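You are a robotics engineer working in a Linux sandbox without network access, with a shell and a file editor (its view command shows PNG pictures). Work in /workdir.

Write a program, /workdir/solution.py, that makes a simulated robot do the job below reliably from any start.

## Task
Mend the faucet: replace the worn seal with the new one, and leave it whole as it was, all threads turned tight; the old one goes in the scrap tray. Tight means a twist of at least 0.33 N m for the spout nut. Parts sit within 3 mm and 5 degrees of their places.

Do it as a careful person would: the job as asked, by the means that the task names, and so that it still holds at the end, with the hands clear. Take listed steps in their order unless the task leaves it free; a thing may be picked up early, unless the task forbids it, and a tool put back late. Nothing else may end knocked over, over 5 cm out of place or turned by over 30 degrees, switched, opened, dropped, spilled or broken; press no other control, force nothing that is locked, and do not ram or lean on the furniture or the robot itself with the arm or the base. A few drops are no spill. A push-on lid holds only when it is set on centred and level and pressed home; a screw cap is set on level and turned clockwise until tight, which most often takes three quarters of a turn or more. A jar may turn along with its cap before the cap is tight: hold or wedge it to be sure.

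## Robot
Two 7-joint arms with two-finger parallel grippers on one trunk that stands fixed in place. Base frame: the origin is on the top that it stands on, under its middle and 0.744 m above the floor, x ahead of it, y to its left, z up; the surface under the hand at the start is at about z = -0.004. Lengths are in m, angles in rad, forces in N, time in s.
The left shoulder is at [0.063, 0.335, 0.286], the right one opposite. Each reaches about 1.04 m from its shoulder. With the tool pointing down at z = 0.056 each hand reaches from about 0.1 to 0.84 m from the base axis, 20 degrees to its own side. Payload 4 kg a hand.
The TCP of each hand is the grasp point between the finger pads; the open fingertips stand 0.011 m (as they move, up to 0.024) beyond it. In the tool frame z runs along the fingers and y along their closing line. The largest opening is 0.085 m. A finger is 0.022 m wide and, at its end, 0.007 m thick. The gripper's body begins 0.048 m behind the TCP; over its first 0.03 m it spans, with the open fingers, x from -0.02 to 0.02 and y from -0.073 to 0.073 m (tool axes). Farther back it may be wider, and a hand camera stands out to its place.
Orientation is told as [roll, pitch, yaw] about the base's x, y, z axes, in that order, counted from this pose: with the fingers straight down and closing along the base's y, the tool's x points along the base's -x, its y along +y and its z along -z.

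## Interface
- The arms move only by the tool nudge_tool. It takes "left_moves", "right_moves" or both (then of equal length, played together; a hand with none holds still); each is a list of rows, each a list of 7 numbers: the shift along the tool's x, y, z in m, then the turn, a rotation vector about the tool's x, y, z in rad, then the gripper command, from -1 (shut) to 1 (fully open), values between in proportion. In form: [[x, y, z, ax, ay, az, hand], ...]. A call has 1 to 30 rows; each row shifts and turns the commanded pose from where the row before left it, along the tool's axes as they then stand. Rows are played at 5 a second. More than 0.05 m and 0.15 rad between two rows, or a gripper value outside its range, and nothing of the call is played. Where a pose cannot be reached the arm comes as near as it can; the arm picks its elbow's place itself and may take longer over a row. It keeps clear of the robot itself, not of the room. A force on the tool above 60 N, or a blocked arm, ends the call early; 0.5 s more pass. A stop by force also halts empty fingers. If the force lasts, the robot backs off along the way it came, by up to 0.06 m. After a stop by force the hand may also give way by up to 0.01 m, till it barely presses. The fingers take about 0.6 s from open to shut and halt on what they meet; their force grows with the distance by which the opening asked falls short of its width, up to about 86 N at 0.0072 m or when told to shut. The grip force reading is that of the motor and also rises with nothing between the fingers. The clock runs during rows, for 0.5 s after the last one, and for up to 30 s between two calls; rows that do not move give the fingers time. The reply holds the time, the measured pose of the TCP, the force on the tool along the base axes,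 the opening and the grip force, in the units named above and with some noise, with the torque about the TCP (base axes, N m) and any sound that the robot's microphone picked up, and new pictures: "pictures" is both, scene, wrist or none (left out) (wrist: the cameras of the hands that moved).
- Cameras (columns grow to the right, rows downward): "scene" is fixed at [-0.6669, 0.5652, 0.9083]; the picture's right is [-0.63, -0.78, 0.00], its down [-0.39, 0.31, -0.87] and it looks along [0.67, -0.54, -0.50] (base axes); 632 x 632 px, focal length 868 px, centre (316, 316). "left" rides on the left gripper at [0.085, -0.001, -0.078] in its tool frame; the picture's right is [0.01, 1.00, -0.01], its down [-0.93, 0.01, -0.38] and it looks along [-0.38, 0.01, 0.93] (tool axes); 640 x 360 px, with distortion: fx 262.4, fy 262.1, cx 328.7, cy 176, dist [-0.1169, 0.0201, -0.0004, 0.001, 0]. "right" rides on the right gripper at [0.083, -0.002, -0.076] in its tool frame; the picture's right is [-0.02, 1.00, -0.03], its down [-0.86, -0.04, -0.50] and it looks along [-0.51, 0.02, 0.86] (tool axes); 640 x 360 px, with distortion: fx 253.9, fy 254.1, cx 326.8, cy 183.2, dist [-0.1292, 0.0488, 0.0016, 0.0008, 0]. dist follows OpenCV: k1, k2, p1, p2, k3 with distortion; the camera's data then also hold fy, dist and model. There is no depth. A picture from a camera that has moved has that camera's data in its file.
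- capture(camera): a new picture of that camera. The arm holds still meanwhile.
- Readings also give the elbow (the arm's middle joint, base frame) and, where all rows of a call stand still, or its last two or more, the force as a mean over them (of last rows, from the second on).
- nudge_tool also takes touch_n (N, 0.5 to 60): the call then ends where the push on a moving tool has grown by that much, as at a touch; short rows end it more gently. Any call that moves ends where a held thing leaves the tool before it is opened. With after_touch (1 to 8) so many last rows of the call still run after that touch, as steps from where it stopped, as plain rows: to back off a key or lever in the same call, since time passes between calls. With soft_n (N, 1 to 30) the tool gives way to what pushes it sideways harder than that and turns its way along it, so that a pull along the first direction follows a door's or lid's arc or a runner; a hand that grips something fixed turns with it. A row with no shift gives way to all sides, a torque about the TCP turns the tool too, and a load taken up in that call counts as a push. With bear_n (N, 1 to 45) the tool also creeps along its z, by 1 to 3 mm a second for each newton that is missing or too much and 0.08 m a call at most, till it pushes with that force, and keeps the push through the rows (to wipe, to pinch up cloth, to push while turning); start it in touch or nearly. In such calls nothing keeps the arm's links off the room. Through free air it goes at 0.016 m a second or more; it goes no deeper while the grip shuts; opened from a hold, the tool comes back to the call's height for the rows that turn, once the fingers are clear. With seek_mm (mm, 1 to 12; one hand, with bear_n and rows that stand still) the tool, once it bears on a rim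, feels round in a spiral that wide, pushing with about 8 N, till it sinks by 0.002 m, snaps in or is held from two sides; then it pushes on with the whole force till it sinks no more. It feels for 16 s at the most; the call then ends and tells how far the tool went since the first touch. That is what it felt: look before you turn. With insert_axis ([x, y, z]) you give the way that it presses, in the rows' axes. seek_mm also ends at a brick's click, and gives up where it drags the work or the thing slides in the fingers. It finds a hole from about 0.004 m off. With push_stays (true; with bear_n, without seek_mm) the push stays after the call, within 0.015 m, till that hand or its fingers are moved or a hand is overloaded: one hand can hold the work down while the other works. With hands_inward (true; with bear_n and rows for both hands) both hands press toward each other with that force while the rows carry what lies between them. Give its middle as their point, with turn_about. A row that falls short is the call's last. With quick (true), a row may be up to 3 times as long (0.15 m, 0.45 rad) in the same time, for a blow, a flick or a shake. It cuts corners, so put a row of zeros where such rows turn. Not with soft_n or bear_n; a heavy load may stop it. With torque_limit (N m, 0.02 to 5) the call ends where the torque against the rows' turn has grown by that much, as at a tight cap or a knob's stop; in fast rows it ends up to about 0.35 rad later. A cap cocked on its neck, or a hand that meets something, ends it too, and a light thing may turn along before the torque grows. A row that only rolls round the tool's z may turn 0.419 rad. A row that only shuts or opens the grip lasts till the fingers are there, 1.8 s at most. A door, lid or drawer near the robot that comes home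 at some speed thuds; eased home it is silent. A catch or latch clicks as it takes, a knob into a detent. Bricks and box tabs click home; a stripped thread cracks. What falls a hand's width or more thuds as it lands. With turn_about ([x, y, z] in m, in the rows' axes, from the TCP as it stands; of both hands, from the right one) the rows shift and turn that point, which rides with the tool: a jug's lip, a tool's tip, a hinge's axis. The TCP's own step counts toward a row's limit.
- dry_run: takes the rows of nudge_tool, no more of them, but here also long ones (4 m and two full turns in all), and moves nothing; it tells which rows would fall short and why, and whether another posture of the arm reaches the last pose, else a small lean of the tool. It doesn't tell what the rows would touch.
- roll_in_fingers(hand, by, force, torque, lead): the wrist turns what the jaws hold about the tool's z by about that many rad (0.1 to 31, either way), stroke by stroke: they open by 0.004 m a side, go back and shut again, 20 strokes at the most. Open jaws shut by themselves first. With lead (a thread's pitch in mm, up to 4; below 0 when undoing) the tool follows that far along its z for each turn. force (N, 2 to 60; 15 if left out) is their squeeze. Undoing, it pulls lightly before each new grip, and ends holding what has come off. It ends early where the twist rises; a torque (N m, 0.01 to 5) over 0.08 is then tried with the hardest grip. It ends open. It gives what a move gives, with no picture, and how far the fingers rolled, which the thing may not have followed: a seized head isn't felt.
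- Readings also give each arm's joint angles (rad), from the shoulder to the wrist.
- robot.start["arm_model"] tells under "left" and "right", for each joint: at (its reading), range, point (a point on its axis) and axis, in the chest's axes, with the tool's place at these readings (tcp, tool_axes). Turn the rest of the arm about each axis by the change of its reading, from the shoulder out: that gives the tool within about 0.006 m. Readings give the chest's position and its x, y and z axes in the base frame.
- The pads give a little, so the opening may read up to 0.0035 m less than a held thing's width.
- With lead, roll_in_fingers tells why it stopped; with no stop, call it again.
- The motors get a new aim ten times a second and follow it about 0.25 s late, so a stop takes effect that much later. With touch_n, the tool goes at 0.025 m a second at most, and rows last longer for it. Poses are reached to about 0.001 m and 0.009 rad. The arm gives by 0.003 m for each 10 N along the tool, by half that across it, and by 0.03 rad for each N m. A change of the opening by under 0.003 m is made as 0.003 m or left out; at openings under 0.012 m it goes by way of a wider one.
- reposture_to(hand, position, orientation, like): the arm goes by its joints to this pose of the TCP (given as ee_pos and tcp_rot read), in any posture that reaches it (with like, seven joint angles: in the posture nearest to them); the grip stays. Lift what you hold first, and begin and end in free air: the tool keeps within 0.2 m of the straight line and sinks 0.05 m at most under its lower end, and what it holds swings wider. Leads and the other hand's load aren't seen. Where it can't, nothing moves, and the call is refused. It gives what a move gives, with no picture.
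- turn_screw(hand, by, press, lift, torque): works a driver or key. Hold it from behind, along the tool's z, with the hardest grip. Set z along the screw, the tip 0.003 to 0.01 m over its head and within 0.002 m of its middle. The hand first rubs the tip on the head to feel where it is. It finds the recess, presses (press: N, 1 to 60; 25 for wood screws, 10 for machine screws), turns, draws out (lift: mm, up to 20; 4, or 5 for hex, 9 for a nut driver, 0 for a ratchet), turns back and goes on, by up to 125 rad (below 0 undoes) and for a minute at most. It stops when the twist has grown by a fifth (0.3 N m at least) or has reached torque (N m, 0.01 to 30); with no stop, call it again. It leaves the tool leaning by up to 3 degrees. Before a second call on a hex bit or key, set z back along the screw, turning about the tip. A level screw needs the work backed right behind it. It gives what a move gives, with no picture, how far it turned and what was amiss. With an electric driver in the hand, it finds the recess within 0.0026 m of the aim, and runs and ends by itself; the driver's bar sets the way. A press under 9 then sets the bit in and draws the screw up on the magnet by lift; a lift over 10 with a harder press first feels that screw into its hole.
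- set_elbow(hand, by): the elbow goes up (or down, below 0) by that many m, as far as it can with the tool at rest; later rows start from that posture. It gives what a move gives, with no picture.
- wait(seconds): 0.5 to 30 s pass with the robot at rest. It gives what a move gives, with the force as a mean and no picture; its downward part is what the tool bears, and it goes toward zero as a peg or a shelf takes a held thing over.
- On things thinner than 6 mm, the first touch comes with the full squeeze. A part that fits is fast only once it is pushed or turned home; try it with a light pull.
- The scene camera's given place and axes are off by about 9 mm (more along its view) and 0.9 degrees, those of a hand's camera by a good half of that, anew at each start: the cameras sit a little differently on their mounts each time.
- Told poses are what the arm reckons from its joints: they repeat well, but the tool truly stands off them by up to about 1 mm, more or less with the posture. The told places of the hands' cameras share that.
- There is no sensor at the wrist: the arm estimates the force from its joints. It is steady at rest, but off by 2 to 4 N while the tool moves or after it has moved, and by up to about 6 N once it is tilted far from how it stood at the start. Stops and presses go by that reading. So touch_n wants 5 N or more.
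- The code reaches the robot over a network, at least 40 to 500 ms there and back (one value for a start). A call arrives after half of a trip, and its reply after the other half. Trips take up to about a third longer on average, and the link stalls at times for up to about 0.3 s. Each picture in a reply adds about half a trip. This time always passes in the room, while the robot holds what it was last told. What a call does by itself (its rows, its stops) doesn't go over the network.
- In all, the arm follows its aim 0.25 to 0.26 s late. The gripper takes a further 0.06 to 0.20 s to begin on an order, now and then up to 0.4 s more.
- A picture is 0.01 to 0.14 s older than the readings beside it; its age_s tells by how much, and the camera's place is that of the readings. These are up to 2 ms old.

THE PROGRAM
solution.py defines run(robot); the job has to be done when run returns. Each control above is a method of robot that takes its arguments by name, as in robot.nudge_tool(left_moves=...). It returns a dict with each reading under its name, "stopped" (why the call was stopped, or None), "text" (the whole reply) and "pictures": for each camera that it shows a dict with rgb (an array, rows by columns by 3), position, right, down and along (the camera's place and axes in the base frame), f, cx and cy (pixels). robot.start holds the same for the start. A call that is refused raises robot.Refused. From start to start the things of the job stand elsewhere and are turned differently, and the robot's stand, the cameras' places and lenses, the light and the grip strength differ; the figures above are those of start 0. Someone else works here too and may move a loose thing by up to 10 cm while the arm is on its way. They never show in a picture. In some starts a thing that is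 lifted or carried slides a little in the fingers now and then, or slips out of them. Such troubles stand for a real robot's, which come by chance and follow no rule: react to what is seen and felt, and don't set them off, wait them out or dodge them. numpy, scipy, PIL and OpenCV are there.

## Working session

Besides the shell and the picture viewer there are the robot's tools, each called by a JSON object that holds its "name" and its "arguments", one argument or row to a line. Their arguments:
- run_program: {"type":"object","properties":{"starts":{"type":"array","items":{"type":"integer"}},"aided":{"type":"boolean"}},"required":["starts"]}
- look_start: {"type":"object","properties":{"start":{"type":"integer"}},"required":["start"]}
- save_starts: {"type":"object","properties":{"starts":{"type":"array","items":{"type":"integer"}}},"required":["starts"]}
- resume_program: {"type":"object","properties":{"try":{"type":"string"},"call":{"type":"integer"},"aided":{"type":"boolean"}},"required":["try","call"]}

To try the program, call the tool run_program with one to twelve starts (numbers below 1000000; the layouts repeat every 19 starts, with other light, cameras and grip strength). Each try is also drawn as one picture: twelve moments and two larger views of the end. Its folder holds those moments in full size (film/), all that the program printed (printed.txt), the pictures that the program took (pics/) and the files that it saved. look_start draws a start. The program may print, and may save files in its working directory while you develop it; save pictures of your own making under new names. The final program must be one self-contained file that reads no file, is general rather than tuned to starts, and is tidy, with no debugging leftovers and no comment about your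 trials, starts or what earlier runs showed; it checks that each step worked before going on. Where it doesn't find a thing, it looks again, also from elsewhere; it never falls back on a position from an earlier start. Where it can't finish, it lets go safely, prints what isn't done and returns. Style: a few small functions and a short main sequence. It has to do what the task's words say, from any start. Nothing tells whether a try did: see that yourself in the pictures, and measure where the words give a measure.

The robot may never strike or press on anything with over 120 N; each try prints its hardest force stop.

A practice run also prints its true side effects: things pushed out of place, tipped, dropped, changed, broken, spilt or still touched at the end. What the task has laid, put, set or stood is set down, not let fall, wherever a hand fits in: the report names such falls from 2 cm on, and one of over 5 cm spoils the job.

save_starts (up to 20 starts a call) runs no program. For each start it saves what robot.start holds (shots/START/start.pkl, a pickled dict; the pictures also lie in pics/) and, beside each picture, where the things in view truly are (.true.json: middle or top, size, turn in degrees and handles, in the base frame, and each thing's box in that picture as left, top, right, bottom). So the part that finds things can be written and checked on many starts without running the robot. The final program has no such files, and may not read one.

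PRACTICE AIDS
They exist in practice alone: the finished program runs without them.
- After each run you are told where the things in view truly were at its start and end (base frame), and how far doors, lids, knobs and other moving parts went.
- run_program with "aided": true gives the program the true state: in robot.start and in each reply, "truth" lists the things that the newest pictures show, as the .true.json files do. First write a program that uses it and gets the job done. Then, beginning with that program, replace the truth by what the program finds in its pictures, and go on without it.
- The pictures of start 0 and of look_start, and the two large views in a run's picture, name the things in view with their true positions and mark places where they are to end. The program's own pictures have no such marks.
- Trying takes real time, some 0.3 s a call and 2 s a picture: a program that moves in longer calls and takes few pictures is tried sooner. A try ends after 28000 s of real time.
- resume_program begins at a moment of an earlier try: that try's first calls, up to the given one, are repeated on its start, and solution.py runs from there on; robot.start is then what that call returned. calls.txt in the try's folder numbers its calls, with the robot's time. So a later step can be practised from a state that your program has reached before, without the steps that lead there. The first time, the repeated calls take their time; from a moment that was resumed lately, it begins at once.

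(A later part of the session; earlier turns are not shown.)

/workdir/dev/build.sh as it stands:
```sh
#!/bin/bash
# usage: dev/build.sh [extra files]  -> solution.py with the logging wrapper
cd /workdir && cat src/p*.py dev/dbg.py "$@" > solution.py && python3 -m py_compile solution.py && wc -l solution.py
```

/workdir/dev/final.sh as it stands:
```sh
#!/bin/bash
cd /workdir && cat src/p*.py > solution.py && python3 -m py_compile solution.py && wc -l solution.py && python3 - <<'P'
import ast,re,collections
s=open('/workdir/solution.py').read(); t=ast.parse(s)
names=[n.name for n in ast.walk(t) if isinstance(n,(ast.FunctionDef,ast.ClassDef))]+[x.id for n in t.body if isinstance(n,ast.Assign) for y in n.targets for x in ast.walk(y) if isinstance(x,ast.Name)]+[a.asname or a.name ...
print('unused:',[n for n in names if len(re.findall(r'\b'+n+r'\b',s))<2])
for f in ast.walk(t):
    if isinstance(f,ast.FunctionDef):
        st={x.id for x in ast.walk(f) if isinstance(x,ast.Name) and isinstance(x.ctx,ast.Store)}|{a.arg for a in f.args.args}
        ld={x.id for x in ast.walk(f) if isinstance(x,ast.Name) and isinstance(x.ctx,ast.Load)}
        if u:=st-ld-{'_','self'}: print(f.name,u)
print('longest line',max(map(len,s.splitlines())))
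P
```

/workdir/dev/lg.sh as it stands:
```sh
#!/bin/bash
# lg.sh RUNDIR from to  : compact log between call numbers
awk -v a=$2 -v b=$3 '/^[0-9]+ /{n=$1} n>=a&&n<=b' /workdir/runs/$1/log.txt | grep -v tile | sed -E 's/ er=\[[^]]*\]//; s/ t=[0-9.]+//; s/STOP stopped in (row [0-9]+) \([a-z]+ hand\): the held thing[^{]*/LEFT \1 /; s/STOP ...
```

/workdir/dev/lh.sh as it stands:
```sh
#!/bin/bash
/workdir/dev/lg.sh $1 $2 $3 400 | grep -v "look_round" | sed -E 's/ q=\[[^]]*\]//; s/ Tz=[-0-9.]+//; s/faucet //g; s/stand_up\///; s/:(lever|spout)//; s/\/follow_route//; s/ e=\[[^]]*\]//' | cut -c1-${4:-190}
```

{"name": "run_program", "arguments": {
  "starts": [1000,1001,1002,1003,1004,1005,1006,1007,1008,1009,1010,1011]
}}

```text
start 1000: the program ran to its end; ended at 1058 s after 423 calls; force stops 0; side effects: none; picture: runs/044_start1000/film.png
truly, at the start (base frame, m): new seal middle [0.232, -0.209, -0.003], turned -138.0 degrees; spout middle [0.282, 0.29, 0.098], turned 89.0 degrees; slip ring middle [0.28, 0.221, 0.118], turned -76.0 degrees; spout nut middle [0.28, 0.221, 0.128], turned -76.0 degrees; trim dome middle [0.28, 0.221, 0.145], turned -76.0 degrees; faucet lever middle [0.31, 0.228, 0.175], turned -76.0 degrees; worn seal middle [0.28, 0.221, 0.057], turned -76.0 degrees; scrap tray top [0.418, 0.056, -0.004], turned -85.0 degrees; box of fig bars middle [0.38, 0.495, 0.087], turned 51.0 degrees; leaflet middle [0.613, 0.068, 0.133], turned -74.0 degrees; scrap tray middle [0.418, 0.056, 0.005], turned -85.0 degrees
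truly, at the end (base frame, m): new seal middle [0.279, 0.221, 0.057], turned 114.0 degrees; spout middle [0.283, 0.289, 0.098], turned 88.0 degrees; slip ring middle [0.28, 0.22, 0.118], turned -76.0 degrees; spout nut middle [0.28, 0.221, 0.128], turned 146.0 degrees; trim dome middle [0.28, 0.221, 0.145], turned -76.0 degrees; faucet lever middle [0.311, 0.228, 0.175], turned -78.0 degrees; worn seal middle [0.418, 0.057, 0.001], turned 160.0 degrees; scrap tray top [0.418, 0.056, -0.004], turned -85.0 degrees; box of fig bars middle [0.38, 0.495, 0.087], turned 51.0 degrees

start 1001: the program ran to its end; ended at 1237 s after 486 calls; force stops 0; side effects: none; picture: runs/044_start1001/film.png
truly, at the start (base frame, m): new seal middle [0.139, -0.003, 0.001], turned -52.0 degrees; spout middle [0.343, 0.178, 0.105], turned 61.0 degrees; slip ring middle [0.308, 0.116, 0.126], turned -104.0 degrees; spout nut middle [0.308, 0.117, 0.137], turned -104.0 degrees; trim dome middle [0.308, 0.117, 0.154], turned -104.0 degrees; faucet lever middle [0.339, 0.108, 0.184], turned -104.0 degrees; worn seal middle [0.308, 0.117, 0.063], turned -104.0 degrees; scrap tray top [0.325, -0.131, 0.001], turned -108.0 degrees; leaflet middle [0.48, -0.188, 0.132], turned -105.0 degrees; scrap tray middle [0.325, -0.131, 0.01], turned -108.0 degrees
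truly, at the end (base frame, m): new seal middle [0.307, 0.117, 0.063], turned 152.0 degrees; spout middle [0.343, 0.177, 0.105], turned 60.0 degrees; slip ring middle [0.307, 0.116, 0.126], turned 169.0 degrees; spout nut middle [0.308, 0.117, 0.137], turned -15.0 degrees; trim dome middle [0.308, 0.117, 0.154], turned -113.0 degrees; faucet lever middle [0.339, 0.108, 0.184], turned -105.0 degrees; worn seal middle [0.33, -0.131, 0.006], turned -122.0 degrees; scrap tray top [0.325, -0.131, 0.001], turned -108.0 degrees; yellow triangle tile middle [0.35, 0.477, 0.003], turned 93.0 degrees

start 1002: the program ran to its end; ended at 1025 s after 438 calls; force stops 0; side effects: none; picture: runs/044_start1002/film.png
truly, at the start (base frame, m): new seal middle [0.34, -0.105, 0.002], turned 166.0 degrees; spout middle [0.311, 0.21, 0.111], turned 70.0 degrees; slip ring middle [0.285, 0.14, 0.132], turned -95.0 degrees; spout nut middle [0.285, 0.14, 0.144], turned -95.0 degrees; trim dome middle [0.285, 0.14, 0.162], turned -95.0 degrees; faucet lever middle [0.318, 0.137, 0.193], turned -95.0 degrees; worn seal middle [0.285, 0.14, 0.067], turned -95.0 degrees; scrap tray top [0.12, 0.103, 0.001], turned -17.0 degrees; leaflet middle [0.535, -0.113, 0.122], turned -91.0 degrees
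truly, at the end (base frame, m): new seal middle [0.285, 0.141, 0.067], turned -15.0 degrees; spout middle [0.31, 0.21, 0.111], turned 70.0 degrees; slip ring middle [0.284, 0.14, 0.132], turned -89.0 degrees; spout nut middle [0.285, 0.14, 0.144], turned -7.0 degrees; trim dome middle [0.285, 0.14, 0.162], turned -95.0 degrees; faucet lever middle [0.318, 0.137, 0.193], turned -96.0 degrees; worn seal middle [0.117, 0.111, 0.006], turned -118.0 degrees; scrap tray top [0.12, 0.103, 0.001], turned -17.0 degrees; cream cleanser middle [0.31, -0.358, 0.105], turned -160.0 degrees; tall mug middle [0.517, 0.387, 0.067], turned 172.0 degrees

start 1003: the program ran to its end; ended at 1020 s after 433 calls; force stops 0; side effects: none; picture: runs/044_start1003/film.png
truly, at the start (base frame, m): new seal middle [0.185, -0.253, 0.002], turned 132.0 degrees; spout middle [0.325, -0.075, 0.11], turned 75.0 degrees; slip ring middle [0.307, -0.147, 0.131], turned -90.0 degrees; spout nut middle [0.307, -0.147, 0.143], turned -90.0 degrees; trim dome middle [0.307, -0.147, 0.161], turned -90.0 degrees; faucet lever middle [0.34, -0.147, 0.192], turned -90.0 degrees; worn seal middle [0.307, -0.147, 0.066], turned -90.0 degrees; scrap tray top [0.375, -0.365, 0.001], turned -82.0 degrees; leaflet middle [0.579, -0.256, 0.12], turned -92.0 degrees; can of peach halves middle [0.353, -0.576, 0.052], turned -53.0 degrees
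truly, at the end (base frame, m): new seal middle [0.307, -0.147, 0.066], turned -118.0 degrees; spout middle [0.326, -0.076, 0.11], turned 74.0 degrees; slip ring middle [0.306, -0.148, 0.131], turned -90.0 degrees; spout nut middle [0.307, -0.147, 0.143], turned 143.0 degrees; trim dome middle [0.307, -0.147, 0.161], turned -90.0 degrees; faucet lever middle [0.34, -0.146, 0.192], turned -89.0 degrees; worn seal middle [0.373, -0.369, 0.006], turned -144.0 degrees; scrap tray top [0.375, -0.365, 0.001], turned -82.0 degrees; can of peach halves middle [0.353, -0.576, 0.052], turned -53.0 degrees

start 1004: the program ran to its end; ended at 1206 s after 441 calls; force stops 1, the hardest at 62 N; side effects: none; picture: runs/044_start1004/film.png
truly, at the start (base frame, m): new seal middle [0.683, 0.169, 0.005], turned 17.0 degrees; spout middle [0.588, -0.082, 0.112], turned -19.0 degrees; slip ring middle [0.519, -0.059, 0.133], turned 176.0 degrees; spout nut middle [0.519, -0.059, 0.144], turned 176.0 degrees; trim dome middle [0.519, -0.059, 0.161], turned 176.0 degrees; faucet lever middle [0.517, -0.092, 0.193], turned 176.0 degrees; worn seal middle [0.519, -0.059, 0.068], turned 176.0 degrees; scrap tray top [0.301, -0.136, 0.004], turned 173.0 degrees; leaflet middle [0.403, -0.334, 0.125], turned 173.0 degrees; can of iced tea middle [0.521, 0.141, 0.055], turned -135.0 degrees; scrap tray middle [0.301, -0.136, 0.013], turned 173.0 degrees
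truly, at the end (base frame, m): new seal middle [0.52, -0.058, 0.068], turned 65.0 degrees; spout middle [0.589, -0.081, 0.112], turned -18.0 degrees; slip ring middle [0.519, -0.058, 0.133], turned 174.0 degrees; spout nut middle [0.519, -0.059, 0.144], turned 66.0 degrees; trim dome middle [0.519, -0.059, 0.161], turned 175.0 degrees; faucet lever middle [0.518, -0.092, 0.193], turned 177.0 degrees; worn seal middle [0.3, -0.144, 0.009], turned 82.0 degrees; scrap tray top [0.301, -0.136, 0.004], turned 173.0 degrees; leaflet middle [0.403, -0.334, 0.125], turned 173.0 degrees

start 1005: the program ran to its end; ended at 978 s after 418 calls; force stops 0; side effects: none; picture: runs/044_start1005/film.png
truly, at the start (base frame, m): new seal middle [0.142, 0.001, -0.003], turned 43.0 degrees; spout middle [0.35, 0.198, 0.098], turned 73.0 degrees; slip ring middle [0.329, 0.133, 0.119], turned -92.0 degrees; spout nut middle [0.329, 0.132, 0.13], turned 85.0 degrees; trim dome middle [0.329, 0.132, 0.146], turned -92.0 degrees; faucet lever middle [0.361, 0.131, 0.175], turned -92.0 degrees; worn seal middle [0.329, 0.132, 0.058], turned -92.0 degrees; scrap tray top [0.397, -0.105, -0.003], turned -83.0 degrees; leaflet middle [0.589, -0.105, 0.134], turned -90.0 degrees; scrap tray middle [0.397, -0.105, 0.006], turned -83.0 degrees; box of waffle mix middle [0.308, -0.384, 0.088], turned 115.0 degrees
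truly, at the end (base frame, m): new seal middle [0.329, 0.132, 0.058], turned -100.0 degrees; spout middle [0.349, 0.198, 0.099], turned 73.0 degrees; slip ring middle [0.329, 0.132, 0.118], turned -94.0 degrees; spout nut middle [0.329, 0.132, 0.129], turned -98.0 degrees; trim dome middle [0.329, 0.132, 0.146], turned -93.0 degrees; faucet lever middle [0.361, 0.131, 0.175], turned -92.0 degrees; worn seal middle [0.397, -0.106, 0.002], turned -108.0 degrees; scrap tray top [0.397, -0.105, -0.003], turned -83.0 degrees; box of waffle mix middle [0.308, -0.384, 0.088], turned 115.0 degrees

start 1006: the program ran to its end; ended at 1270 s after 522 calls; force stops 0; side effects: none; picture: runs/044_start1006/film.png
truly, at the start (base frame, m): new seal middle [0.187, 0.139, -0.003], turned -95.0 degrees; spout middle [0.309, 0.07, 0.097], turned 60.0 degrees; slip ring middle [0.275, 0.01, 0.119], turned -104.0 degrees; spout nut middle [0.275, 0.01, 0.13], turned -142.0 degrees; trim dome middle [0.275, 0.01, 0.145], turned -105.0 degrees; faucet lever middle [0.305, 0.002, 0.175], turned -105.0 degrees; worn seal middle [0.275, 0.01, 0.058], turned -105.0 degrees; scrap tray top [0.226, -0.131, -0.004], turned 74.0 degrees; leaflet middle [0.447, -0.148, 0.118], turned -102.0 degrees; scrap tray middle [0.226, -0.131, 0.005], turned 74.0 degrees; yellow triangle tile middle [0.311, 0.32, -0.002], turned 112.0 degrees
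truly, at the end (base frame, m): new seal middle [0.275, 0.01, 0.057], turned -18.0 degrees; spout middle [0.309, 0.07, 0.098], turned 60.0 degrees; slip ring middle [0.274, 0.01, 0.118], turned -103.0 degrees; spout nut middle [0.275, 0.01, 0.129], turned -139.0 degrees; trim dome middle [0.275, 0.01, 0.145], turned -105.0 degrees; faucet lever middle [0.305, 0.002, 0.175], turned -105.0 degrees; worn seal middle [0.225, -0.128, 0.001], turned 59.0 degrees; scrap tray top [0.226, -0.131, -0.004], turned 74.0 degrees; cream cleanser middle [0.218, -0.436, 0.1], turned -128.0 degrees; can of peach halves middle [0.397, -0.493, 0.047], turned -63.0 degrees

start 1007: the program ran to its end; ended at 1415 s after 537 calls; force stops 0; side effects: none; picture: runs/044_start1007/film.png
truly, at the start (base frame, m): new seal middle [0.112, -0.19, 0.001], turned 76.0 degrees; spout middle [0.378, 0.083, 0.109], turned 85.0 degrees; slip ring middle [0.371, 0.01, 0.13], turned -80.0 degrees; spout nut middle [0.371, 0.01, 0.142], turned -80.0 degrees; trim dome middle [0.371, 0.01, 0.159], turned -80.0 degrees; faucet lever middle [0.404, 0.015, 0.191], turned -80.0 degrees; worn seal middle [0.371, 0.01, 0.065], turned -80.0 degrees; scrap tray top [0.465, -0.177, -0.001], turned -86.0 degrees
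truly, at the end (base frame, m): new seal middle [0.37, 0.01, 0.065], turned -50.0 degrees; spout middle [0.376, 0.083, 0.109], turned 85.0 degrees; slip ring middle [0.37, 0.009, 0.13], turned -82.0 degrees; spout nut middle [0.371, 0.01, 0.142], turned 157.0 degrees; trim dome middle [0.371, 0.01, 0.159], turned -75.0 degrees; faucet lever middle [0.404, 0.016, 0.191], turned -80.0 degrees; worn seal middle [0.467, -0.177, 0.004], turned 153.0 degrees; scrap tray top [0.465, -0.177, -0.001], turned -86.0 degrees; book winter cooking middle [0.632, -0.457, 0.096], turned -100.0 degrees; white diamond tile middle [0.368, 0.465, 0.002], turned -70.0 degrees

start 1008: the program ran to its end; ended at 1080 s after 472 calls; force stops 0; side effects: none; picture: runs/044_start1008/film.png
truly, at the start (base frame, m): new seal middle [0.441, 0.056, 0.001], turned -137.0 degrees; spout middle [0.374, 0.148, 0.102], turned 33.0 degrees; slip ring middle [0.316, 0.11, 0.124], turned -131.0 degrees; spout nut middle [0.315, 0.11, 0.136], turned -57.0 degrees; trim dome middle [0.315, 0.11, 0.151], turned -132.0 degrees; faucet lever middle [0.339, 0.088, 0.181], turned -132.0 degrees; worn seal middle [0.315, 0.11, 0.062], turned -132.0 degrees; scrap tray top [0.241, -0.111, 0.0], turned -146.0 degrees; leaflet middle [0.49, -0.11, 0.135], turned -131.0 degrees; scrap tray middle [0.241, -0.111, 0.009], turned -146.0 degrees
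truly, at the end (base frame, m): new seal middle [0.315, 0.11, 0.062], turned -172.0 degrees; spout middle [0.374, 0.147, 0.104], turned 33.0 degrees; slip ring middle [0.315, 0.109, 0.124], turned -144.0 degrees; spout nut middle [0.315, 0.11, 0.134], turned 178.0 degrees; trim dome middle [0.315, 0.11, 0.151], turned -131.0 degrees; faucet lever middle [0.339, 0.089, 0.181], turned -131.0 degrees; worn seal middle [0.24, -0.113, 0.005], turned 124.0 degrees; scrap tray top [0.241, -0.111, 0.0], turned -146.0 degrees

start 1009: the program ran to its end; ended at 1203 s after 469 calls; force stops 0; side effects: none; picture: runs/044_start1009/film.png
truly, at the start (base frame, m): new seal middle [0.514, -0.367, 0.0], turned 151.0 degrees; spout middle [0.325, 0.054, 0.107], turned 70.0 degrees; slip ring middle [0.3, -0.014, 0.127], turned -95.0 degrees; spout nut middle [0.3, -0.014, 0.139], turned -95.0 degrees; trim dome middle [0.3, -0.014, 0.156], turned -95.0 degrees; faucet lever middle [0.333, -0.017, 0.187], turned -95.0 degrees; worn seal middle [0.3, -0.014, 0.064], turned -95.0 degrees; leaflet middle [0.52, -0.089, 0.13], turned -93.0 degrees
truly, at the end (base frame, m): new seal middle [0.3, -0.014, 0.064], turned 74.0 degrees; spout middle [0.325, 0.054, 0.107], turned 69.0 degrees; slip ring middle [0.299, -0.014, 0.127], turned -96.0 degrees; spout nut middle [0.3, -0.014, 0.139], turned -152.0 degrees; trim dome middle [0.3, -0.014, 0.156], turned -95.0 degrees; faucet lever middle [0.333, -0.016, 0.187], turned -93.0 degrees; worn seal middle [0.128, -0.193, 0.005], turned 157.0 degrees; scrap tray top [0.129, -0.191, 0.0], turned -86.0 degrees

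start 1010: the program ran to its end; ended at 1147 s after 484 calls; force stops 0; side effects: none; picture: runs/044_start1010/film.png
truly, at the start (base frame, m): new seal middle [0.174, -0.251, -0.002], turned 78.0 degrees; spout middle [0.378, 0.226, 0.103], turned 61.0 degrees; slip ring middle [0.344, 0.163, 0.123], turned -104.0 degrees; spout nut middle [0.344, 0.163, 0.134], turned -104.0 degrees; trim dome middle [0.344, 0.163, 0.151], turned -104.0 degrees; faucet lever middle [0.376, 0.155, 0.182], turned -104.0 degrees; worn seal middle [0.344, 0.163, 0.06], turned -104.0 degrees; scrap tray top [0.32, -0.035, -0.003], turned -11.0 degrees; leaflet middle [0.555, 0.009, 0.13], turned -95.0 degrees; scrap tray middle [0.32, -0.035, 0.006], turned -11.0 degrees; chickpea jar middle [0.502, -0.396, 0.069], turned -146.0 degrees
truly, at the end (base frame, m): new seal middle [0.345, 0.164, 0.06], turned -121.0 degrees; spout middle [0.379, 0.225, 0.102], turned 60.0 degrees; slip ring middle [0.343, 0.163, 0.123], turned -84.0 degrees; spout nut middle [0.344, 0.163, 0.134], turned -16.0 degrees; trim dome middle [0.344, 0.163, 0.151], turned -104.0 degrees; faucet lever middle [0.376, 0.155, 0.182], turned -104.0 degrees; worn seal middle [0.319, -0.035, 0.002], turned 134.0 degrees; scrap tray top [0.32, -0.035, -0.003], turned -11.0 degrees; chickpea jar middle [0.502, -0.396, 0.069], turned -146.0 degrees

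start 1011: the program ran to its end; ended at 1255 s after 451 calls; force stops 0; side effects: none; picture: runs/044_start1011/film.png
truly, at the start (base frame, m): spout middle [0.294, -0.101, 0.097], turned 66.0 degrees; slip ring middle [0.266, -0.163, 0.117], turned -99.0 degrees; spout nut middle [0.266, -0.163, 0.128], turned -99.0 degrees; trim dome middle [0.266, -0.163, 0.144], turned -99.0 degrees; faucet lever middle [0.297, -0.168, 0.174], turned -99.0 degrees; worn seal middle [0.266, -0.163, 0.057], turned -99.0 degrees; scrap tray top [0.264, -0.306, -0.004], turned 88.0 degrees; can of iced tea middle [0.452, 0.103, 0.047], turned -59.0 degrees; leaflet middle [0.521, -0.244, 0.118], turned -105.0 degrees; jar of oregano middle [0.579, 0.088, 0.04], turned 76.0 degrees
truly, at the end (base frame, m): new seal middle [0.266, -0.164, 0.057], turned -177.0 degrees; spout middle [0.293, -0.101, 0.097], turned 65.0 degrees; slip ring middle [0.265, -0.164, 0.117], turned -98.0 degrees; spout nut middle [0.266, -0.163, 0.128], turned 57.0 degrees; trim dome middle [0.266, -0.163, 0.144], turned -100.0 degrees; faucet lever middle [0.297, -0.168, 0.174], turned -99.0 degrees; worn seal middle [0.266, -0.307, 0.0], turned 129.0 degrees; scrap tray top [0.264, -0.306, -0.004], turned 88.0 degrees
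```

```bash
cd /workdir && wc -c runs/044_*/printed.txt | tail -13; cp solution.py old/solution_044.py
```

```text
0 runs/044_start1000/printed.txt
0 runs/044_start1001/printed.txt
0 runs/044_start1002/printed.txt
0 runs/044_start1003/printed.txt
0 runs/044_start1004/printed.txt
0 runs/044_start1005/printed.txt
0 runs/044_start1006/printed.txt
0 runs/044_start1007/printed.txt
0 runs/044_start1008/printed.txt
0 runs/044_start1009/printed.txt
0 runs/044_start1010/printed.txt
0 runs/044_start1011/printed.txt
0 total
```

View /workdir/runs/044_start1007/film.png

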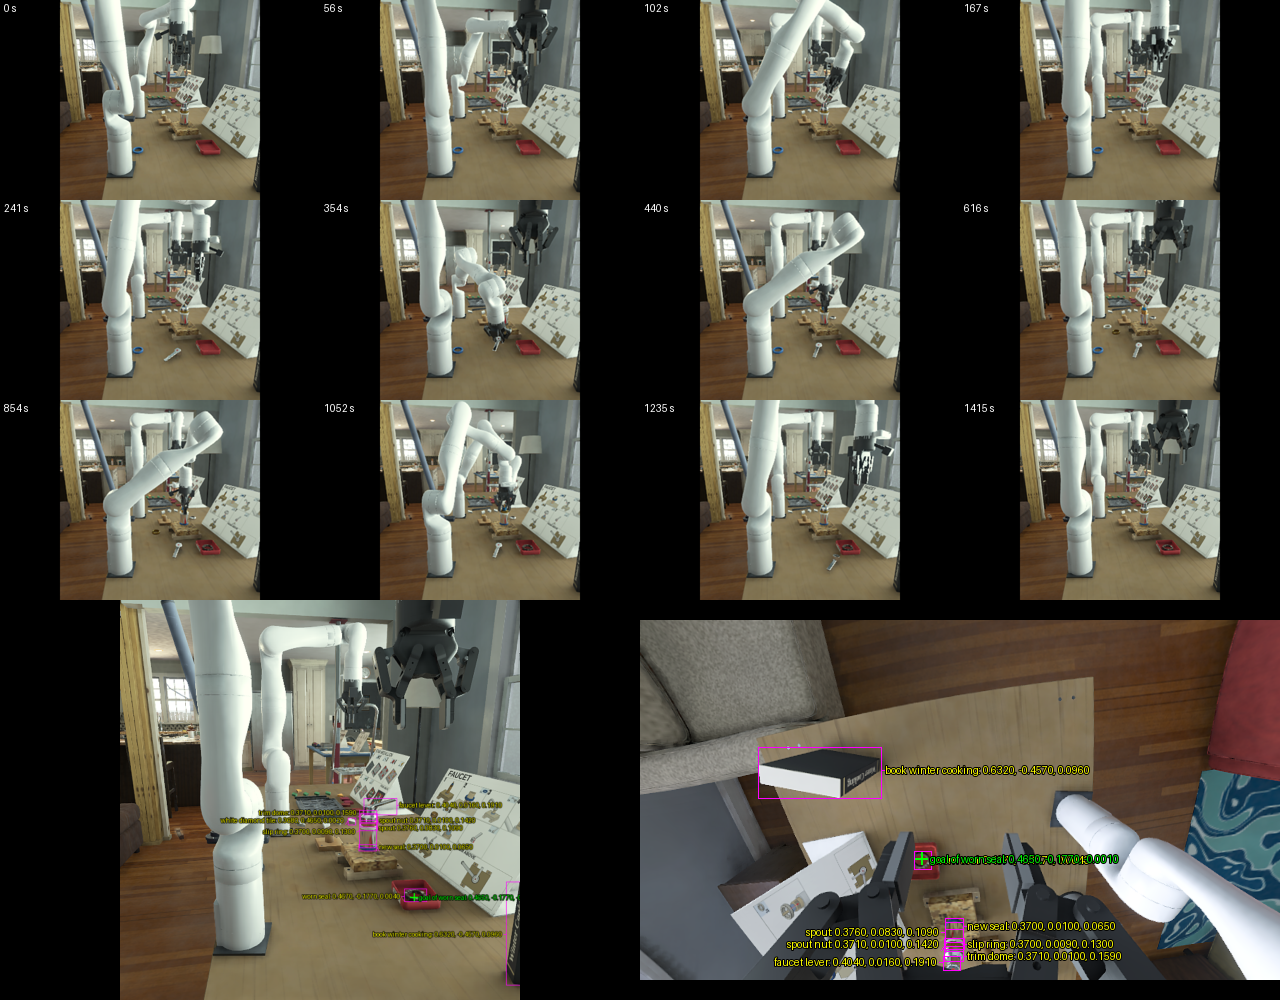

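```bash
cd /workdir && dev/build.sh
```

```text
1493 solution.py
```

{"name": "run_program", "arguments": {
  "starts": [237,238,239,240,241,242,243,244,252,253,254,255],
  "aided": true
}}

```text
start 237: the program ran to its end; ended at 1258 s after 507 calls; force stops 0; side effects: none; picture: runs/045_start237/film.png
truly, at the start (base frame, m): new seal middle [0.073, -0.154, 0.003], turned 67.0 degrees; spout middle [0.295, 0.218, 0.106], turned 74.0 degrees; slip ring middle [0.275, 0.15, 0.127], turned -91.0 degrees; spout nut middle [0.275, 0.15, 0.139], turned 76.0 degrees; trim dome middle [0.275, 0.15, 0.155], turned -91.0 degrees; faucet lever middle [0.307, 0.149, 0.185], turned -91.0 degrees; worn seal middle [0.275, 0.15, 0.065], turned -91.0 degrees; scrap tray top [0.297, 0.021, 0.002], turned -2.0 degrees; leaflet middle [0.533, 0.074, 0.134], turned -90.0 degrees; book winter cooking middle [0.491, -0.314, 0.098], turned -4.0 degrees; scrap tray middle [0.297, 0.021, 0.011], turned -2.0 degrees; can of peach halves middle [0.238, 0.466, 0.053], turned 11.0 degrees; laundry detergent middle [0.514, 0.46, 0.141], turned -68.0 degrees
truly, at the end (base frame, m): new seal middle [0.275, 0.149, 0.065], turned -133.0 degrees; spout middle [0.295, 0.217, 0.107], turned 73.0 degrees; slip ring middle [0.274, 0.149, 0.127], turned -162.0 degrees; spout nut middle [0.275, 0.15, 0.138], turned -105.0 degrees; trim dome middle [0.275, 0.15, 0.155], turned -91.0 degrees; faucet lever middle [0.307, 0.149, 0.185], turned -91.0 degrees; worn seal middle [0.296, 0.026, 0.007], turned -14.0 degrees; scrap tray top [0.297, 0.022, 0.002], turned -2.0 degrees; laundry detergent middle [0.514, 0.46, 0.141], turned -68.0 degrees; book winter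 cooking middle [0.491, -0.314, 0.098], turned -4.0 degrees; can of peach halves middle [0.238, 0.466, 0.053], turned 11.0 degrees
[71] astray faucet lever: stopped in row 15 (left hand): the held thing left the tool;
fallen 0.36 0 err [2 4 -0] 27
[316] astray spout nut: the spout nut is not in the fingers
t=1257.9 lever 0/0d dome 0 nut 1 ring 1 spout 1/-1d seal 1

start 238: the program ran to its end; ended at 1155 s after 478 calls; force stops 1, the hardest at 74 N; side effects: none; picture: runs/045_start238/film.png
truly, at the start (base frame, m): new seal middle [0.227, -0.056, 0.003], turned 86.0 degrees; spout middle [0.594, -0.11, 0.106], turned -25.0 degrees; slip ring middle [0.53, -0.08, 0.126], turned 170.0 degrees; spout nut middle [0.53, -0.08, 0.137], turned 170.0 degrees; trim dome middle [0.53, -0.08, 0.154], turned 170.0 degrees; faucet lever middle [0.525, -0.112, 0.184], turned 170.0 degrees; worn seal middle [0.53, -0.08, 0.065], turned 170.0 degrees; scrap tray top [0.376, 0.137, 0.002], turned -23.0 degrees; leaflet middle [0.47, -0.308, 0.131], turned 169.0 degrees; scrap tray middle [0.376, 0.137, 0.01], turned -23.0 degrees
truly, at the end (base frame, m): new seal middle [0.53, -0.08, 0.065], turned 137.0 degrees; spout middle [0.594, -0.109, 0.106], turned -24.0 degrees; slip ring middle [0.53, -0.08, 0.126], turned 180.0 degrees; spout nut middle [0.53, -0.08, 0.137], turned 34.0 degrees; trim dome middle [0.53, -0.08, 0.154], turned 170.0 degrees; faucet lever middle [0.524, -0.112, 0.184], turned 168.0 degrees; worn seal middle [0.373, 0.143, 0.007], turned 27.0 degrees; scrap tray top [0.376, 0.137, 0.002], turned -23.0 degrees; leaflet middle [0.47, -0.308, 0.131], turned 169.0 degrees
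[441] astray faucet lever: the lever sits askew
t=1155.2 lever 1/-2d dome 0 nut 0 ring 0 spout 1/1d seal 0

start 239: the program ran to its end; ended at 1059 s after 459 calls; force stops 0; side effects: none; picture: runs/045_start239/film.png
truly, at the start (base frame, m): new seal middle [0.063, -0.19, -0.004], turned -7.0 degrees; spout middle [0.381, 0.225, 0.1], turned 72.0 degrees; slip ring middle [0.359, 0.158, 0.12], turned -93.0 degrees; spout nut middle [0.359, 0.158, 0.131], turned -93.0 degrees; trim dome middle [0.359, 0.158, 0.148], turned -93.0 degrees; faucet lever middle [0.391, 0.157, 0.178], turned -93.0 degrees; worn seal middle [0.359, 0.158, 0.058], turned -93.0 degrees; scrap tray top [0.429, -0.049, -0.004], turned -93.0 degrees; book winter cooking middle [0.329, -0.288, 0.092], turned 2.0 degrees
truly, at the end (base frame, m): new seal middle [0.359, 0.159, 0.058], turned 132.0 degrees; spout middle [0.381, 0.225, 0.1], turned 71.0 degrees; slip ring middle [0.359, 0.158, 0.12], turned -93.0 degrees; spout nut middle [0.359, 0.158, 0.131], turned 76.0 degrees; trim dome middle [0.359, 0.158, 0.148], turned -95.0 degrees; faucet lever middle [0.391, 0.156, 0.178], turned -94.0 degrees; worn seal middle [0.427, -0.049, 0.001], turned -113.0 degrees; scrap tray top [0.429, -0.049, -0.004], turned -93.0 degrees; book winter cooking middle [0.329, -0.288, 0.092], turned 2.0 degrees
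[150] astray spout nut: stopped in row 4 (right hand): the held thing left the tool;
t=1058.9 lever 1/-1d dome 0 nut 0 ring 0 spout 0/-1d seal 1

start 240: the program ran to its end; ended at 1017 s after 425 calls; force stops 0; side effects: none; picture: runs/045_start240/film.png
truly, at the start (base frame, m): new seal middle [0.232, -0.209, -0.003], turned -138.0 degrees; spout middle [0.282, 0.29, 0.098], turned 89.0 degrees; slip ring middle [0.28, 0.221, 0.118], turned -76.0 degrees; spout nut middle [0.28, 0.221, 0.128], turned -76.0 degrees; trim dome middle [0.28, 0.221, 0.145], turned -76.0 degrees; faucet lever middle [0.31, 0.228, 0.175], turned -76.0 degrees; worn seal middle [0.28, 0.221, 0.057], turned -76.0 degrees; scrap tray top [0.418, 0.056, -0.004], turned -85.0 degrees
truly, at the end (base frame, m): new seal middle [0.28, 0.222, 0.057], turned 114.0 degrees; spout middle [0.282, 0.29, 0.098], turned 88.0 degrees; slip ring middle [0.28, 0.22, 0.118], turned -75.0 degrees; spout nut middle [0.28, 0.221, 0.128], turned 157.0 degrees; trim dome middle [0.28, 0.221, 0.145], turned -76.0 degrees; faucet lever middle [0.311, 0.228, 0.175], turned -77.0 degrees; worn seal middle [0.419, 0.057, 0.001], turned 160.0 degrees; scrap tray top [0.418, 0.056, -0.004], turned -85.0 degrees; tall mug middle [0.432, -0.27, 0.062], turned 131.0 degrees
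t=1017.1 lever 1/-1d dome 0 nut 0 ring 1 spout 0/-1d seal 1

start 241: the program ran to its end; ended at 1036 s after 430 calls; force stops 0; side effects: none; picture: runs/045_start241/film.png
truly, at the start (base frame, m): new seal middle [0.139, -0.003, 0.001], turned -52.0 degrees; spout middle [0.343, 0.178, 0.105], turned 61.0 degrees; slip ring middle [0.308, 0.116, 0.126], turned -104.0 degrees; spout nut middle [0.308, 0.117, 0.137], turned -104.0 degrees; trim dome middle [0.308, 0.117, 0.154], turned -104.0 degrees; faucet lever middle [0.339, 0.108, 0.184], turned -104.0 degrees; worn seal middle [0.308, 0.117, 0.063], turned -104.0 degrees; scrap tray top [0.325, -0.131, 0.001], turned -108.0 degrees; leaflet middle [0.48, -0.188, 0.132], turned -105.0 degrees; scrap tray middle [0.325, -0.131, 0.01], turned -108.0 degrees; box of waffle mix middle [0.588, 0.265, 0.092], turned -124.0 degrees
truly, at the end (base frame, m): new seal middle [0.308, 0.116, 0.063], turned 146.0 degrees; spout middle [0.343, 0.178, 0.105], turned 60.0 degrees; slip ring middle [0.307, 0.116, 0.126], turned -104.0 degrees; spout nut middle [0.308, 0.117, 0.137], turned -13.0 degrees; trim dome middle [0.308, 0.117, 0.154], turned -104.0 degrees; faucet lever middle [0.34, 0.109, 0.184], turned -103.0 degrees; worn seal middle [0.327, -0.131, 0.006], turned -122.0 degrees; scrap tray top [0.325, -0.131, 0.001], turned -108.0 degrees; yellow triangle tile middle [0.35, 0.477, 0.003], turned 93.0 degrees
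t=1035.9 lever 1/1d dome 0 nut 0 ring 1 spout 0/-1d seal 1

start 242: the program ran to its end; ended at 983 s after 433 calls; force stops 0; side effects: none; picture: runs/045_start242/film.png
truly, at the start (base frame, m): new seal middle [0.34, -0.105, 0.002], turned 166.0 degrees; spout middle [0.311, 0.21, 0.111], turned 70.0 degrees; slip ring middle [0.285, 0.14, 0.132], turned -95.0 degrees; spout nut middle [0.285, 0.14, 0.144], turned -95.0 degrees; trim dome middle [0.285, 0.14, 0.162], turned -95.0 degrees; faucet lever middle [0.318, 0.137, 0.193], turned -95.0 degrees; worn seal middle [0.285, 0.14, 0.067], turned -95.0 degrees; leaflet middle [0.535, -0.113, 0.122], turned -91.0 degrees; tall mug middle [0.517, 0.387, 0.067], turned 172.0 degrees; cream cleanser middle [0.31, -0.358, 0.105], turned -160.0 degrees
truly, at the end (base frame, m): new seal middle [0.286, 0.14, 0.067], turned -4.0 degrees; spout middle [0.31, 0.209, 0.111], turned 69.0 degrees; slip ring middle [0.285, 0.139, 0.132], turned -95.0 degrees; spout nut middle [0.285, 0.14, 0.144], turned 3.0 degrees; trim dome middle [0.285, 0.14, 0.162], turned -95.0 degrees; faucet lever middle [0.318, 0.136, 0.193], turned -97.0 degrees; cream cleanser middle [0.31, -0.358, 0.105], turned -160.0 degrees; tall mug middle [0.517, 0.387, 0.067], turned 172.0 degrees
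t=982.7 lever 1/-2d dome 0 nut 0 ring 1 spout 1/-1d seal 1

start 243: the program ran to its end; ended at 1074 s after 435 calls; force stops 0; side effects: none; picture: runs/045_start243/film.png
truly, at the start (base frame, m): new seal middle [0.185, -0.253, 0.002], turned 132.0 degrees; spout middle [0.325, -0.075, 0.11], turned 75.0 degrees; slip ring middle [0.307, -0.147, 0.131], turned -90.0 degrees; spout nut middle [0.307, -0.147, 0.143], turned -90.0 degrees; trim dome middle [0.307, -0.147, 0.161], turned -90.0 degrees; faucet lever middle [0.34, -0.147, 0.192], turned -90.0 degrees; worn seal middle [0.307, -0.147, 0.066], turned -90.0 degrees; scrap tray top [0.375, -0.365, 0.001], turned -82.0 degrees; leaflet middle [0.579, -0.256, 0.12], turned -92.0 degrees
truly, at the end (base frame, m): new seal middle [0.307, -0.147, 0.066], turned -126.0 degrees; spout middle [0.325, -0.076, 0.11], turned 75.0 degrees; slip ring middle [0.306, -0.148, 0.131], turned -90.0 degrees; spout nut middle [0.307, -0.147, 0.143], turned 147.0 degrees; trim dome middle [0.307, -0.147, 0.161], turned -90.0 degrees; faucet lever middle [0.34, -0.147, 0.192], turned -90.0 degrees; worn seal middle [0.373, -0.368, 0.006], turned -142.0 degrees; scrap tray top [0.375, -0.365, 0.001], turned -82.0 degrees; can of peach halves middle [0.353, -0.576, 0.052], turned -53.0 degrees
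t=1073.8 lever 0/0d dome 0 nut 0 ring 1 spout 1/0d seal 0

start 244: the program ran to its end; ended at 217 s after 74 calls; force stops 0; side effects: none; picture: runs/045_start244/film.png
truly, at the start (base frame, m): new seal middle [0.683, 0.169, 0.005], turned 17.0 degrees; spout middle [0.588, -0.082, 0.112], turned -19.0 degrees; slip ring middle [0.519, -0.059, 0.133], turned 176.0 degrees; spout nut middle [0.519, -0.059, 0.144], turned 176.0 degrees; trim dome middle [0.519, -0.059, 0.161], turned 176.0 degrees; faucet lever middle [0.517, -0.092, 0.193], turned 176.0 degrees; worn seal middle [0.519, -0.059, 0.068], turned 176.0 degrees; scrap tray top [0.301, -0.136, 0.004], turned 173.0 degrees; laundry detergent middle [0.368, 0.079, 0.143], turned -55.0 degrees; leaflet middle [0.403, -0.334, 0.125], turned 173.0 degrees; scrap tray middle [0.301, -0.136, 0.013], turned 173.0 degrees
truly, at the end (base frame, m): new seal middle [0.683, 0.169, 0.005], turned 17.0 degrees; spout middle [0.588, -0.082, 0.112], turned -19.0 degrees; slip ring middle [0.519, -0.059, 0.133], turned 176.0 degrees; spout nut middle [0.519, -0.059, 0.144], turned 176.0 degrees; trim dome middle [0.519, -0.059, 0.161], turned 176.0 degrees; faucet lever middle [0.517, -0.092, 0.193], turned 176.0 degrees; worn seal middle [0.519, -0.059, 0.068], turned 176.0 degrees; scrap tray top [0.301, -0.136, 0.004], turned 173.0 degrees; leaflet middle [0.403, -0.334, 0.125], turned 173.0 degrees
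The faucet is not mended: stopped in row 2 (right hand): the arm was blocked; the commanded pose is now the measured one. Parts that are off it: new seal.
t=216.6 lever 0/0d dome 0 nut 0 ring 0 spout 0/0d seal 288

start 252: the program ran to its end; ended at 1024 s after 460 calls; force stops 0; side effects: none; picture: runs/045_start252/film.png
truly, at the start (base frame, m): spout middle [0.325, 0.176, 0.098], turned 85.0 degrees; slip ring middle [0.319, 0.106, 0.12], turned -79.0 degrees; spout nut middle [0.319, 0.106, 0.132], turned 52.0 degrees; trim dome middle [0.319, 0.106, 0.147], turned -80.0 degrees; faucet lever middle [0.35, 0.112, 0.177], turned -80.0 degrees; worn seal middle [0.319, 0.105, 0.058], turned -80.0 degrees; scrap tray top [0.356, -0.032, -0.005], turned 12.0 degrees; scrap tray middle [0.356, -0.032, 0.004], turned 12.0 degrees; leaflet middle [0.573, 0.051, 0.124], turned -79.0 degrees; box of waffle mix middle [0.469, 0.441, 0.087], turned -123.0 degrees
truly, at the end (base frame, m): new seal middle [0.319, 0.106, 0.057], turned 84.0 degrees; spout middle [0.325, 0.176, 0.099], turned 85.0 degrees; slip ring middle [0.319, 0.105, 0.119], turned -80.0 degrees; spout nut middle [0.319, 0.106, 0.13], turned 7.0 degrees; trim dome middle [0.319, 0.106, 0.147], turned -79.0 degrees; faucet lever middle [0.35, 0.111, 0.177], turned -81.0 degrees; worn seal middle [0.355, -0.033, 0.0], turned 22.0 degrees; scrap tray top [0.356, -0.032, -0.005], turned 12.0 degrees; box of waffle mix middle [0.469, 0.441, 0.087], turned -123.0 degrees
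t=1023.6 lever 1/-1d dome 0 nut 2 ring 1 spout 1/0d seal 1

start 253: the program ran to its end; ended at 1144 s after 479 calls; force stops 0; side effects: none; picture: runs/045_start253/film.png
truly, at the start (base frame, m): new seal middle [0.2, -0.573, -0.003], turned -34.0 degrees; spout middle [0.323, -0.047, 0.104], turned 67.0 degrees; slip ring middle [0.294, -0.115, 0.128], turned -98.0 degrees; spout nut middle [0.294, -0.115, 0.14], turned -43.0 degrees; trim dome middle [0.294, -0.115, 0.156], turned -98.0 degrees; faucet lever middle [0.327, -0.12, 0.188], turned -98.0 degrees; worn seal middle [0.294, -0.115, 0.062], turned -98.0 degrees; leaflet middle [0.526, -0.219, 0.129], turned -90.0 degrees; jar of oregano middle [0.26, -0.422, 0.041], turned 47.0 degrees; joist hanger middle [0.576, 0.211, 0.042], turned 156.0 degrees
truly, at the end (base frame, m): new seal middle [0.294, -0.115, 0.062], turned 75.0 degrees; spout middle [0.322, -0.048, 0.106], turned 66.0 degrees; slip ring middle [0.293, -0.115, 0.127], turned -103.0 degrees; spout nut middle [0.294, -0.115, 0.138], turned 2.0 degrees; trim dome middle [0.294, -0.115, 0.156], turned -77.0 degrees; faucet lever middle [0.327, -0.12, 0.188], turned -99.0 degrees; worn seal middle [0.153, -0.145, 0.001], turned 177.0 degrees; scrap tray top [0.156, -0.144, -0.004], turned -105.0 degrees; jar of oregano middle [0.26, -0.422, 0.041], turned 47.0 degrees
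[409] astray trim dome: the trim dome is not in the fingers
t=1144.1 lever 0/-1d dome 0 nut 2 ring 1 spout 2/-1d seal 0

start 254: the program ran to its end; ended at 1069 s after 467 calls; force stops 0; side effects: none; picture: runs/045_start254/film.png
truly, at the start (base frame, m): new seal middle [0.093, 0.008, 0.003], turned -12.0 degrees; spout middle [0.387, 0.062, 0.109], turned 60.0 degrees; slip ring middle [0.351, 0.0, 0.132], turned -104.0 degrees; spout nut middle [0.351, -0.001, 0.144], turned 15.0 degrees; trim dome middle [0.351, -0.001, 0.16], turned -105.0 degrees; faucet lever middle [0.383, -0.01, 0.191], turned -105.0 degrees; worn seal middle [0.351, -0.001, 0.067], turned -105.0 degrees; scrap tray top [0.184, -0.038, 0.003], turned 85.0 degrees; leaflet middle [0.552, -0.168, 0.137], turned -114.0 degrees; box of fig bars middle [0.627, 0.285, 0.094], turned -46.0 degrees
truly, at the end (base frame, m): new seal middle [0.351, -0.002, 0.067], turned 56.0 degrees; spout middle [0.387, 0.061, 0.11], turned 60.0 degrees; slip ring middle [0.351, -0.002, 0.131], turned -107.0 degrees; spout nut middle [0.351, -0.001, 0.142], turned 160.0 degrees; trim dome middle [0.351, -0.001, 0.159], turned -105.0 degrees; faucet lever middle [0.383, -0.009, 0.191], turned -103.0 degrees; worn seal middle [0.183, -0.036, 0.007], turned 120.0 degrees; scrap tray top [0.184, -0.038, 0.003], turned 85.0 degrees; white diamond tile middle [0.328, 0.526, 0.004], turned -61.0 degrees; white diamond tile middle [0.415, 0.452, 0.004], turned -101.0 degrees
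t=1069.0 lever 1/2d dome 1 nut 2 ring 2 spout 1/0d seal 1

start 255: the program ran to its end; ended at 663 s after 247 calls; force stops 0; side effects: none; picture: runs/045_start255/film.png
truly, at the start (base frame, m): new seal middle [0.285, -0.299, -0.003], turned -140.0 degrees; spout middle [0.343, 0.127, 0.103], turned 89.0 degrees; slip ring middle [0.341, 0.055, 0.125], turned -76.0 degrees; spout nut middle [0.341, 0.055, 0.136], turned 128.0 degrees; trim dome middle [0.341, 0.055, 0.153], turned -76.0 degrees; faucet lever middle [0.373, 0.062, 0.184], turned -76.0 degrees; worn seal middle [0.341, 0.055, 0.061], turned -76.0 degrees; scrap tray top [0.474, -0.117, -0.004], turned -82.0 degrees; leaflet middle [0.635, -0.023, 0.12], turned -78.0 degrees; scrap tray middle [0.474, -0.117, 0.005], turned -82.0 degrees
truly, at the end (base frame, m): new seal middle [0.342, 0.055, 0.061], turned 178.0 degrees; spout middle [0.433, 0.294, 0.011], turned 155.0 degrees; slip ring middle [0.509, -0.27, -0.003], turned -116.0 degrees; spout nut middle [0.159, 0.089, -0.001], turned -71.0 degrees; trim dome middle [0.19, -0.02, 0.001], turned 64.0 degrees; faucet lever middle [0.313, -0.144, 0.003], turned 110.0 degrees; worn seal middle [0.472, -0.119, 0.001], turned 164.0 degrees; scrap tray top [0.474, -0.117, -0.004], turned -82.0 degrees
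The faucet is not mended: the spout does not go down. Parts that are off it: faucet lever, trim dome, spout nut, slip ring, worn seal.
t=663.0 lever 281/6d dome 227 nut 230 ring 388 spout 211/66d seal 1
```

```bash
cd /workdir && dev/lh.sh 045_start244 58 74 200; grep -n "^6[4-9] \|^7[0-1] " runs/045_start244/log.txt | sed -E 's/.*(q=\[[^]]*\]).*/\1/' | head -3; tail -1 runs/045_start244/log.txt | cut -c1-300
```

```text
58 feel_bench/<genexpr>/sink l p=[520.8 99.5 23.3] a=[-120 0 -0] F=[1 1 0] g=20.0/20 ff=0.1 TOUCH
59 feel_bench/<genexpr>/sink l p=[520.9 99.4 23.3] a=[-120 0 -0] F=[1 0 0] g=20.0/20 ff=0.1 TOUCH
 roomiest [680 175 22] [-50 -39 0] margin 0.053 ease 0.35
60 make_way/park/travel l p=[361 480.6 449.5] a=[-90 10 -0] F=[0 1 -0] g=20.0/20 ff=0
61 pull_off/over_faucet/travel r p=[518.1 -57.7 259.2] a=[-94 0 0] F=[-0 0 0] g=20.0/20 ff=0.1
62 pull_off/straddle/jaws r p=[518.1 -57.6 259.5] a=[-94 0 0] F=[-1 0 0] g=50.0/49.5 ff=0
63 pull_off/straddle/line r p=[519.3 -57.6 229.2] a=[-94 0 0] F=[0 1 -0] g=50.0/49.5 ff=0.1
64 pull_off/straddle/sink r p=[518.5 -57.5 199.3] a=[-94 0 -0] F=[-0 -0 -0] g=50.0/49.5 ff=0
65 pull_off/grip/jaws r p=[520.2 -57.6 200.1] a=[-94 0 0] F=[3 1 0] g=31.2/15.6 ff=68.9
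66 pull_off/lift_off/line r p=[520.4 -57.6 200.3] a=[-94 -0 -1] F=[10 8 -33] g=31.2/15.6 ff=68.2
67 pull_off/lift_off/line r p=[520.6 -58.5 203.4] a=[-94 -0 -1] F=[14 8 -34] g=31.2/15.6 ff=68
68 pull_off/lift_off/line r p=[520.8 -58.5 204.5] a=[-94 -1 -1] F=[-1 1 -0] g=31.2/15.6 ff=69 STOP stopped in row 2 (right hand): the arm was blocked; the commanded pose is now the measured one {'stop
69 give_up/jaws r p=[520.9 -58.4 204.4] a=[-94 -1 -2] F=[-1 1 0] g=43.2/43.2 ff=0 {'stops so far': 1}
70 give_up/rise_clear/line r p=[520.3 -58.6 240.4] a=[-94 -1 -2] F=[-1 -0 0] g=43.2/43.2 ff=0.1 {'stops so far': 1}
71 give_up/park/travel r p=[361.8 -479.7 451.9] a=[90 10 0] F=[-1 -0 0] g=43.2/43.2 ff=0.1 {'stops so far': 1}
72 give_up/park/travel r p=[362.1 -479.6 451.9] a=[90 10 0] F=[-1 -1 -0] g=43.2/43.2 ff=0.1 {'stops so far': 1}
73 give_up/jaws l p=[361 480.3 449.6] a=[-90 10 -0] F=[0 1 -0] g=32.0/32 ff=0 {'stops so far': 1}
74 give_up/park/travel l p=[360.8 480.6 449.9] a=[-90 10 0] F=[0 2 -1] g=32.0/32 ff=0 {'stops so far': 1}
state {'foot': array([ 0.52 , -0.058, -0.001]), 'scale': np.float64(0.9924158972836858), 'yaws': {'lever': np.float64(4.633849164044945), 'spout': np.float64(5.969026041820607)}, 'mounts': {'right': a

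77:64 t=194.5 pull_off/straddle/sink:lever r p=[518.5 -57.5 199.3] a=[-94 0 -0] e=[-1.1 0.7 0.4] er=[0 2 3] F=[-0 -0 -0] Tz=0.14 g=50.0/49.5 ff=0.0   
78:65 t=196.4 pull_off/grip/jaws:lever r p=[520.2 -57.6 200.1] a=[-94 0 0] e=[0.6 0.6 1.2] er=[2 -4 3] F=[3 1 0] Tz=0.13 g=31.2/15.6 ff=68.9   
79:66 t=198.5 pull_off/lift_off/line:lever r p=[520.4 -57.6 200.3] a=[-94 -0 -1] e=[0.8 0.6 -22.6] er=[-1 9 5] F=[10 8 -33] Tz=0.16 g=31.2/15.6 ff=68.2   
state {'foot': array([ 0.52 , -0.058, -0.001]), 'scale': np.float64(0.9924158972836858), 'yaws': {'faucet lever': np.float64(4.633849164044945), 'spout': np.float64(5.969026041820607)}, 'mounts': {'right': array([-0.003,  0.001, -0.008, -0.011, -0.007,  0.006]), 'left': array([ 0.004, -0.   , -0.003
```

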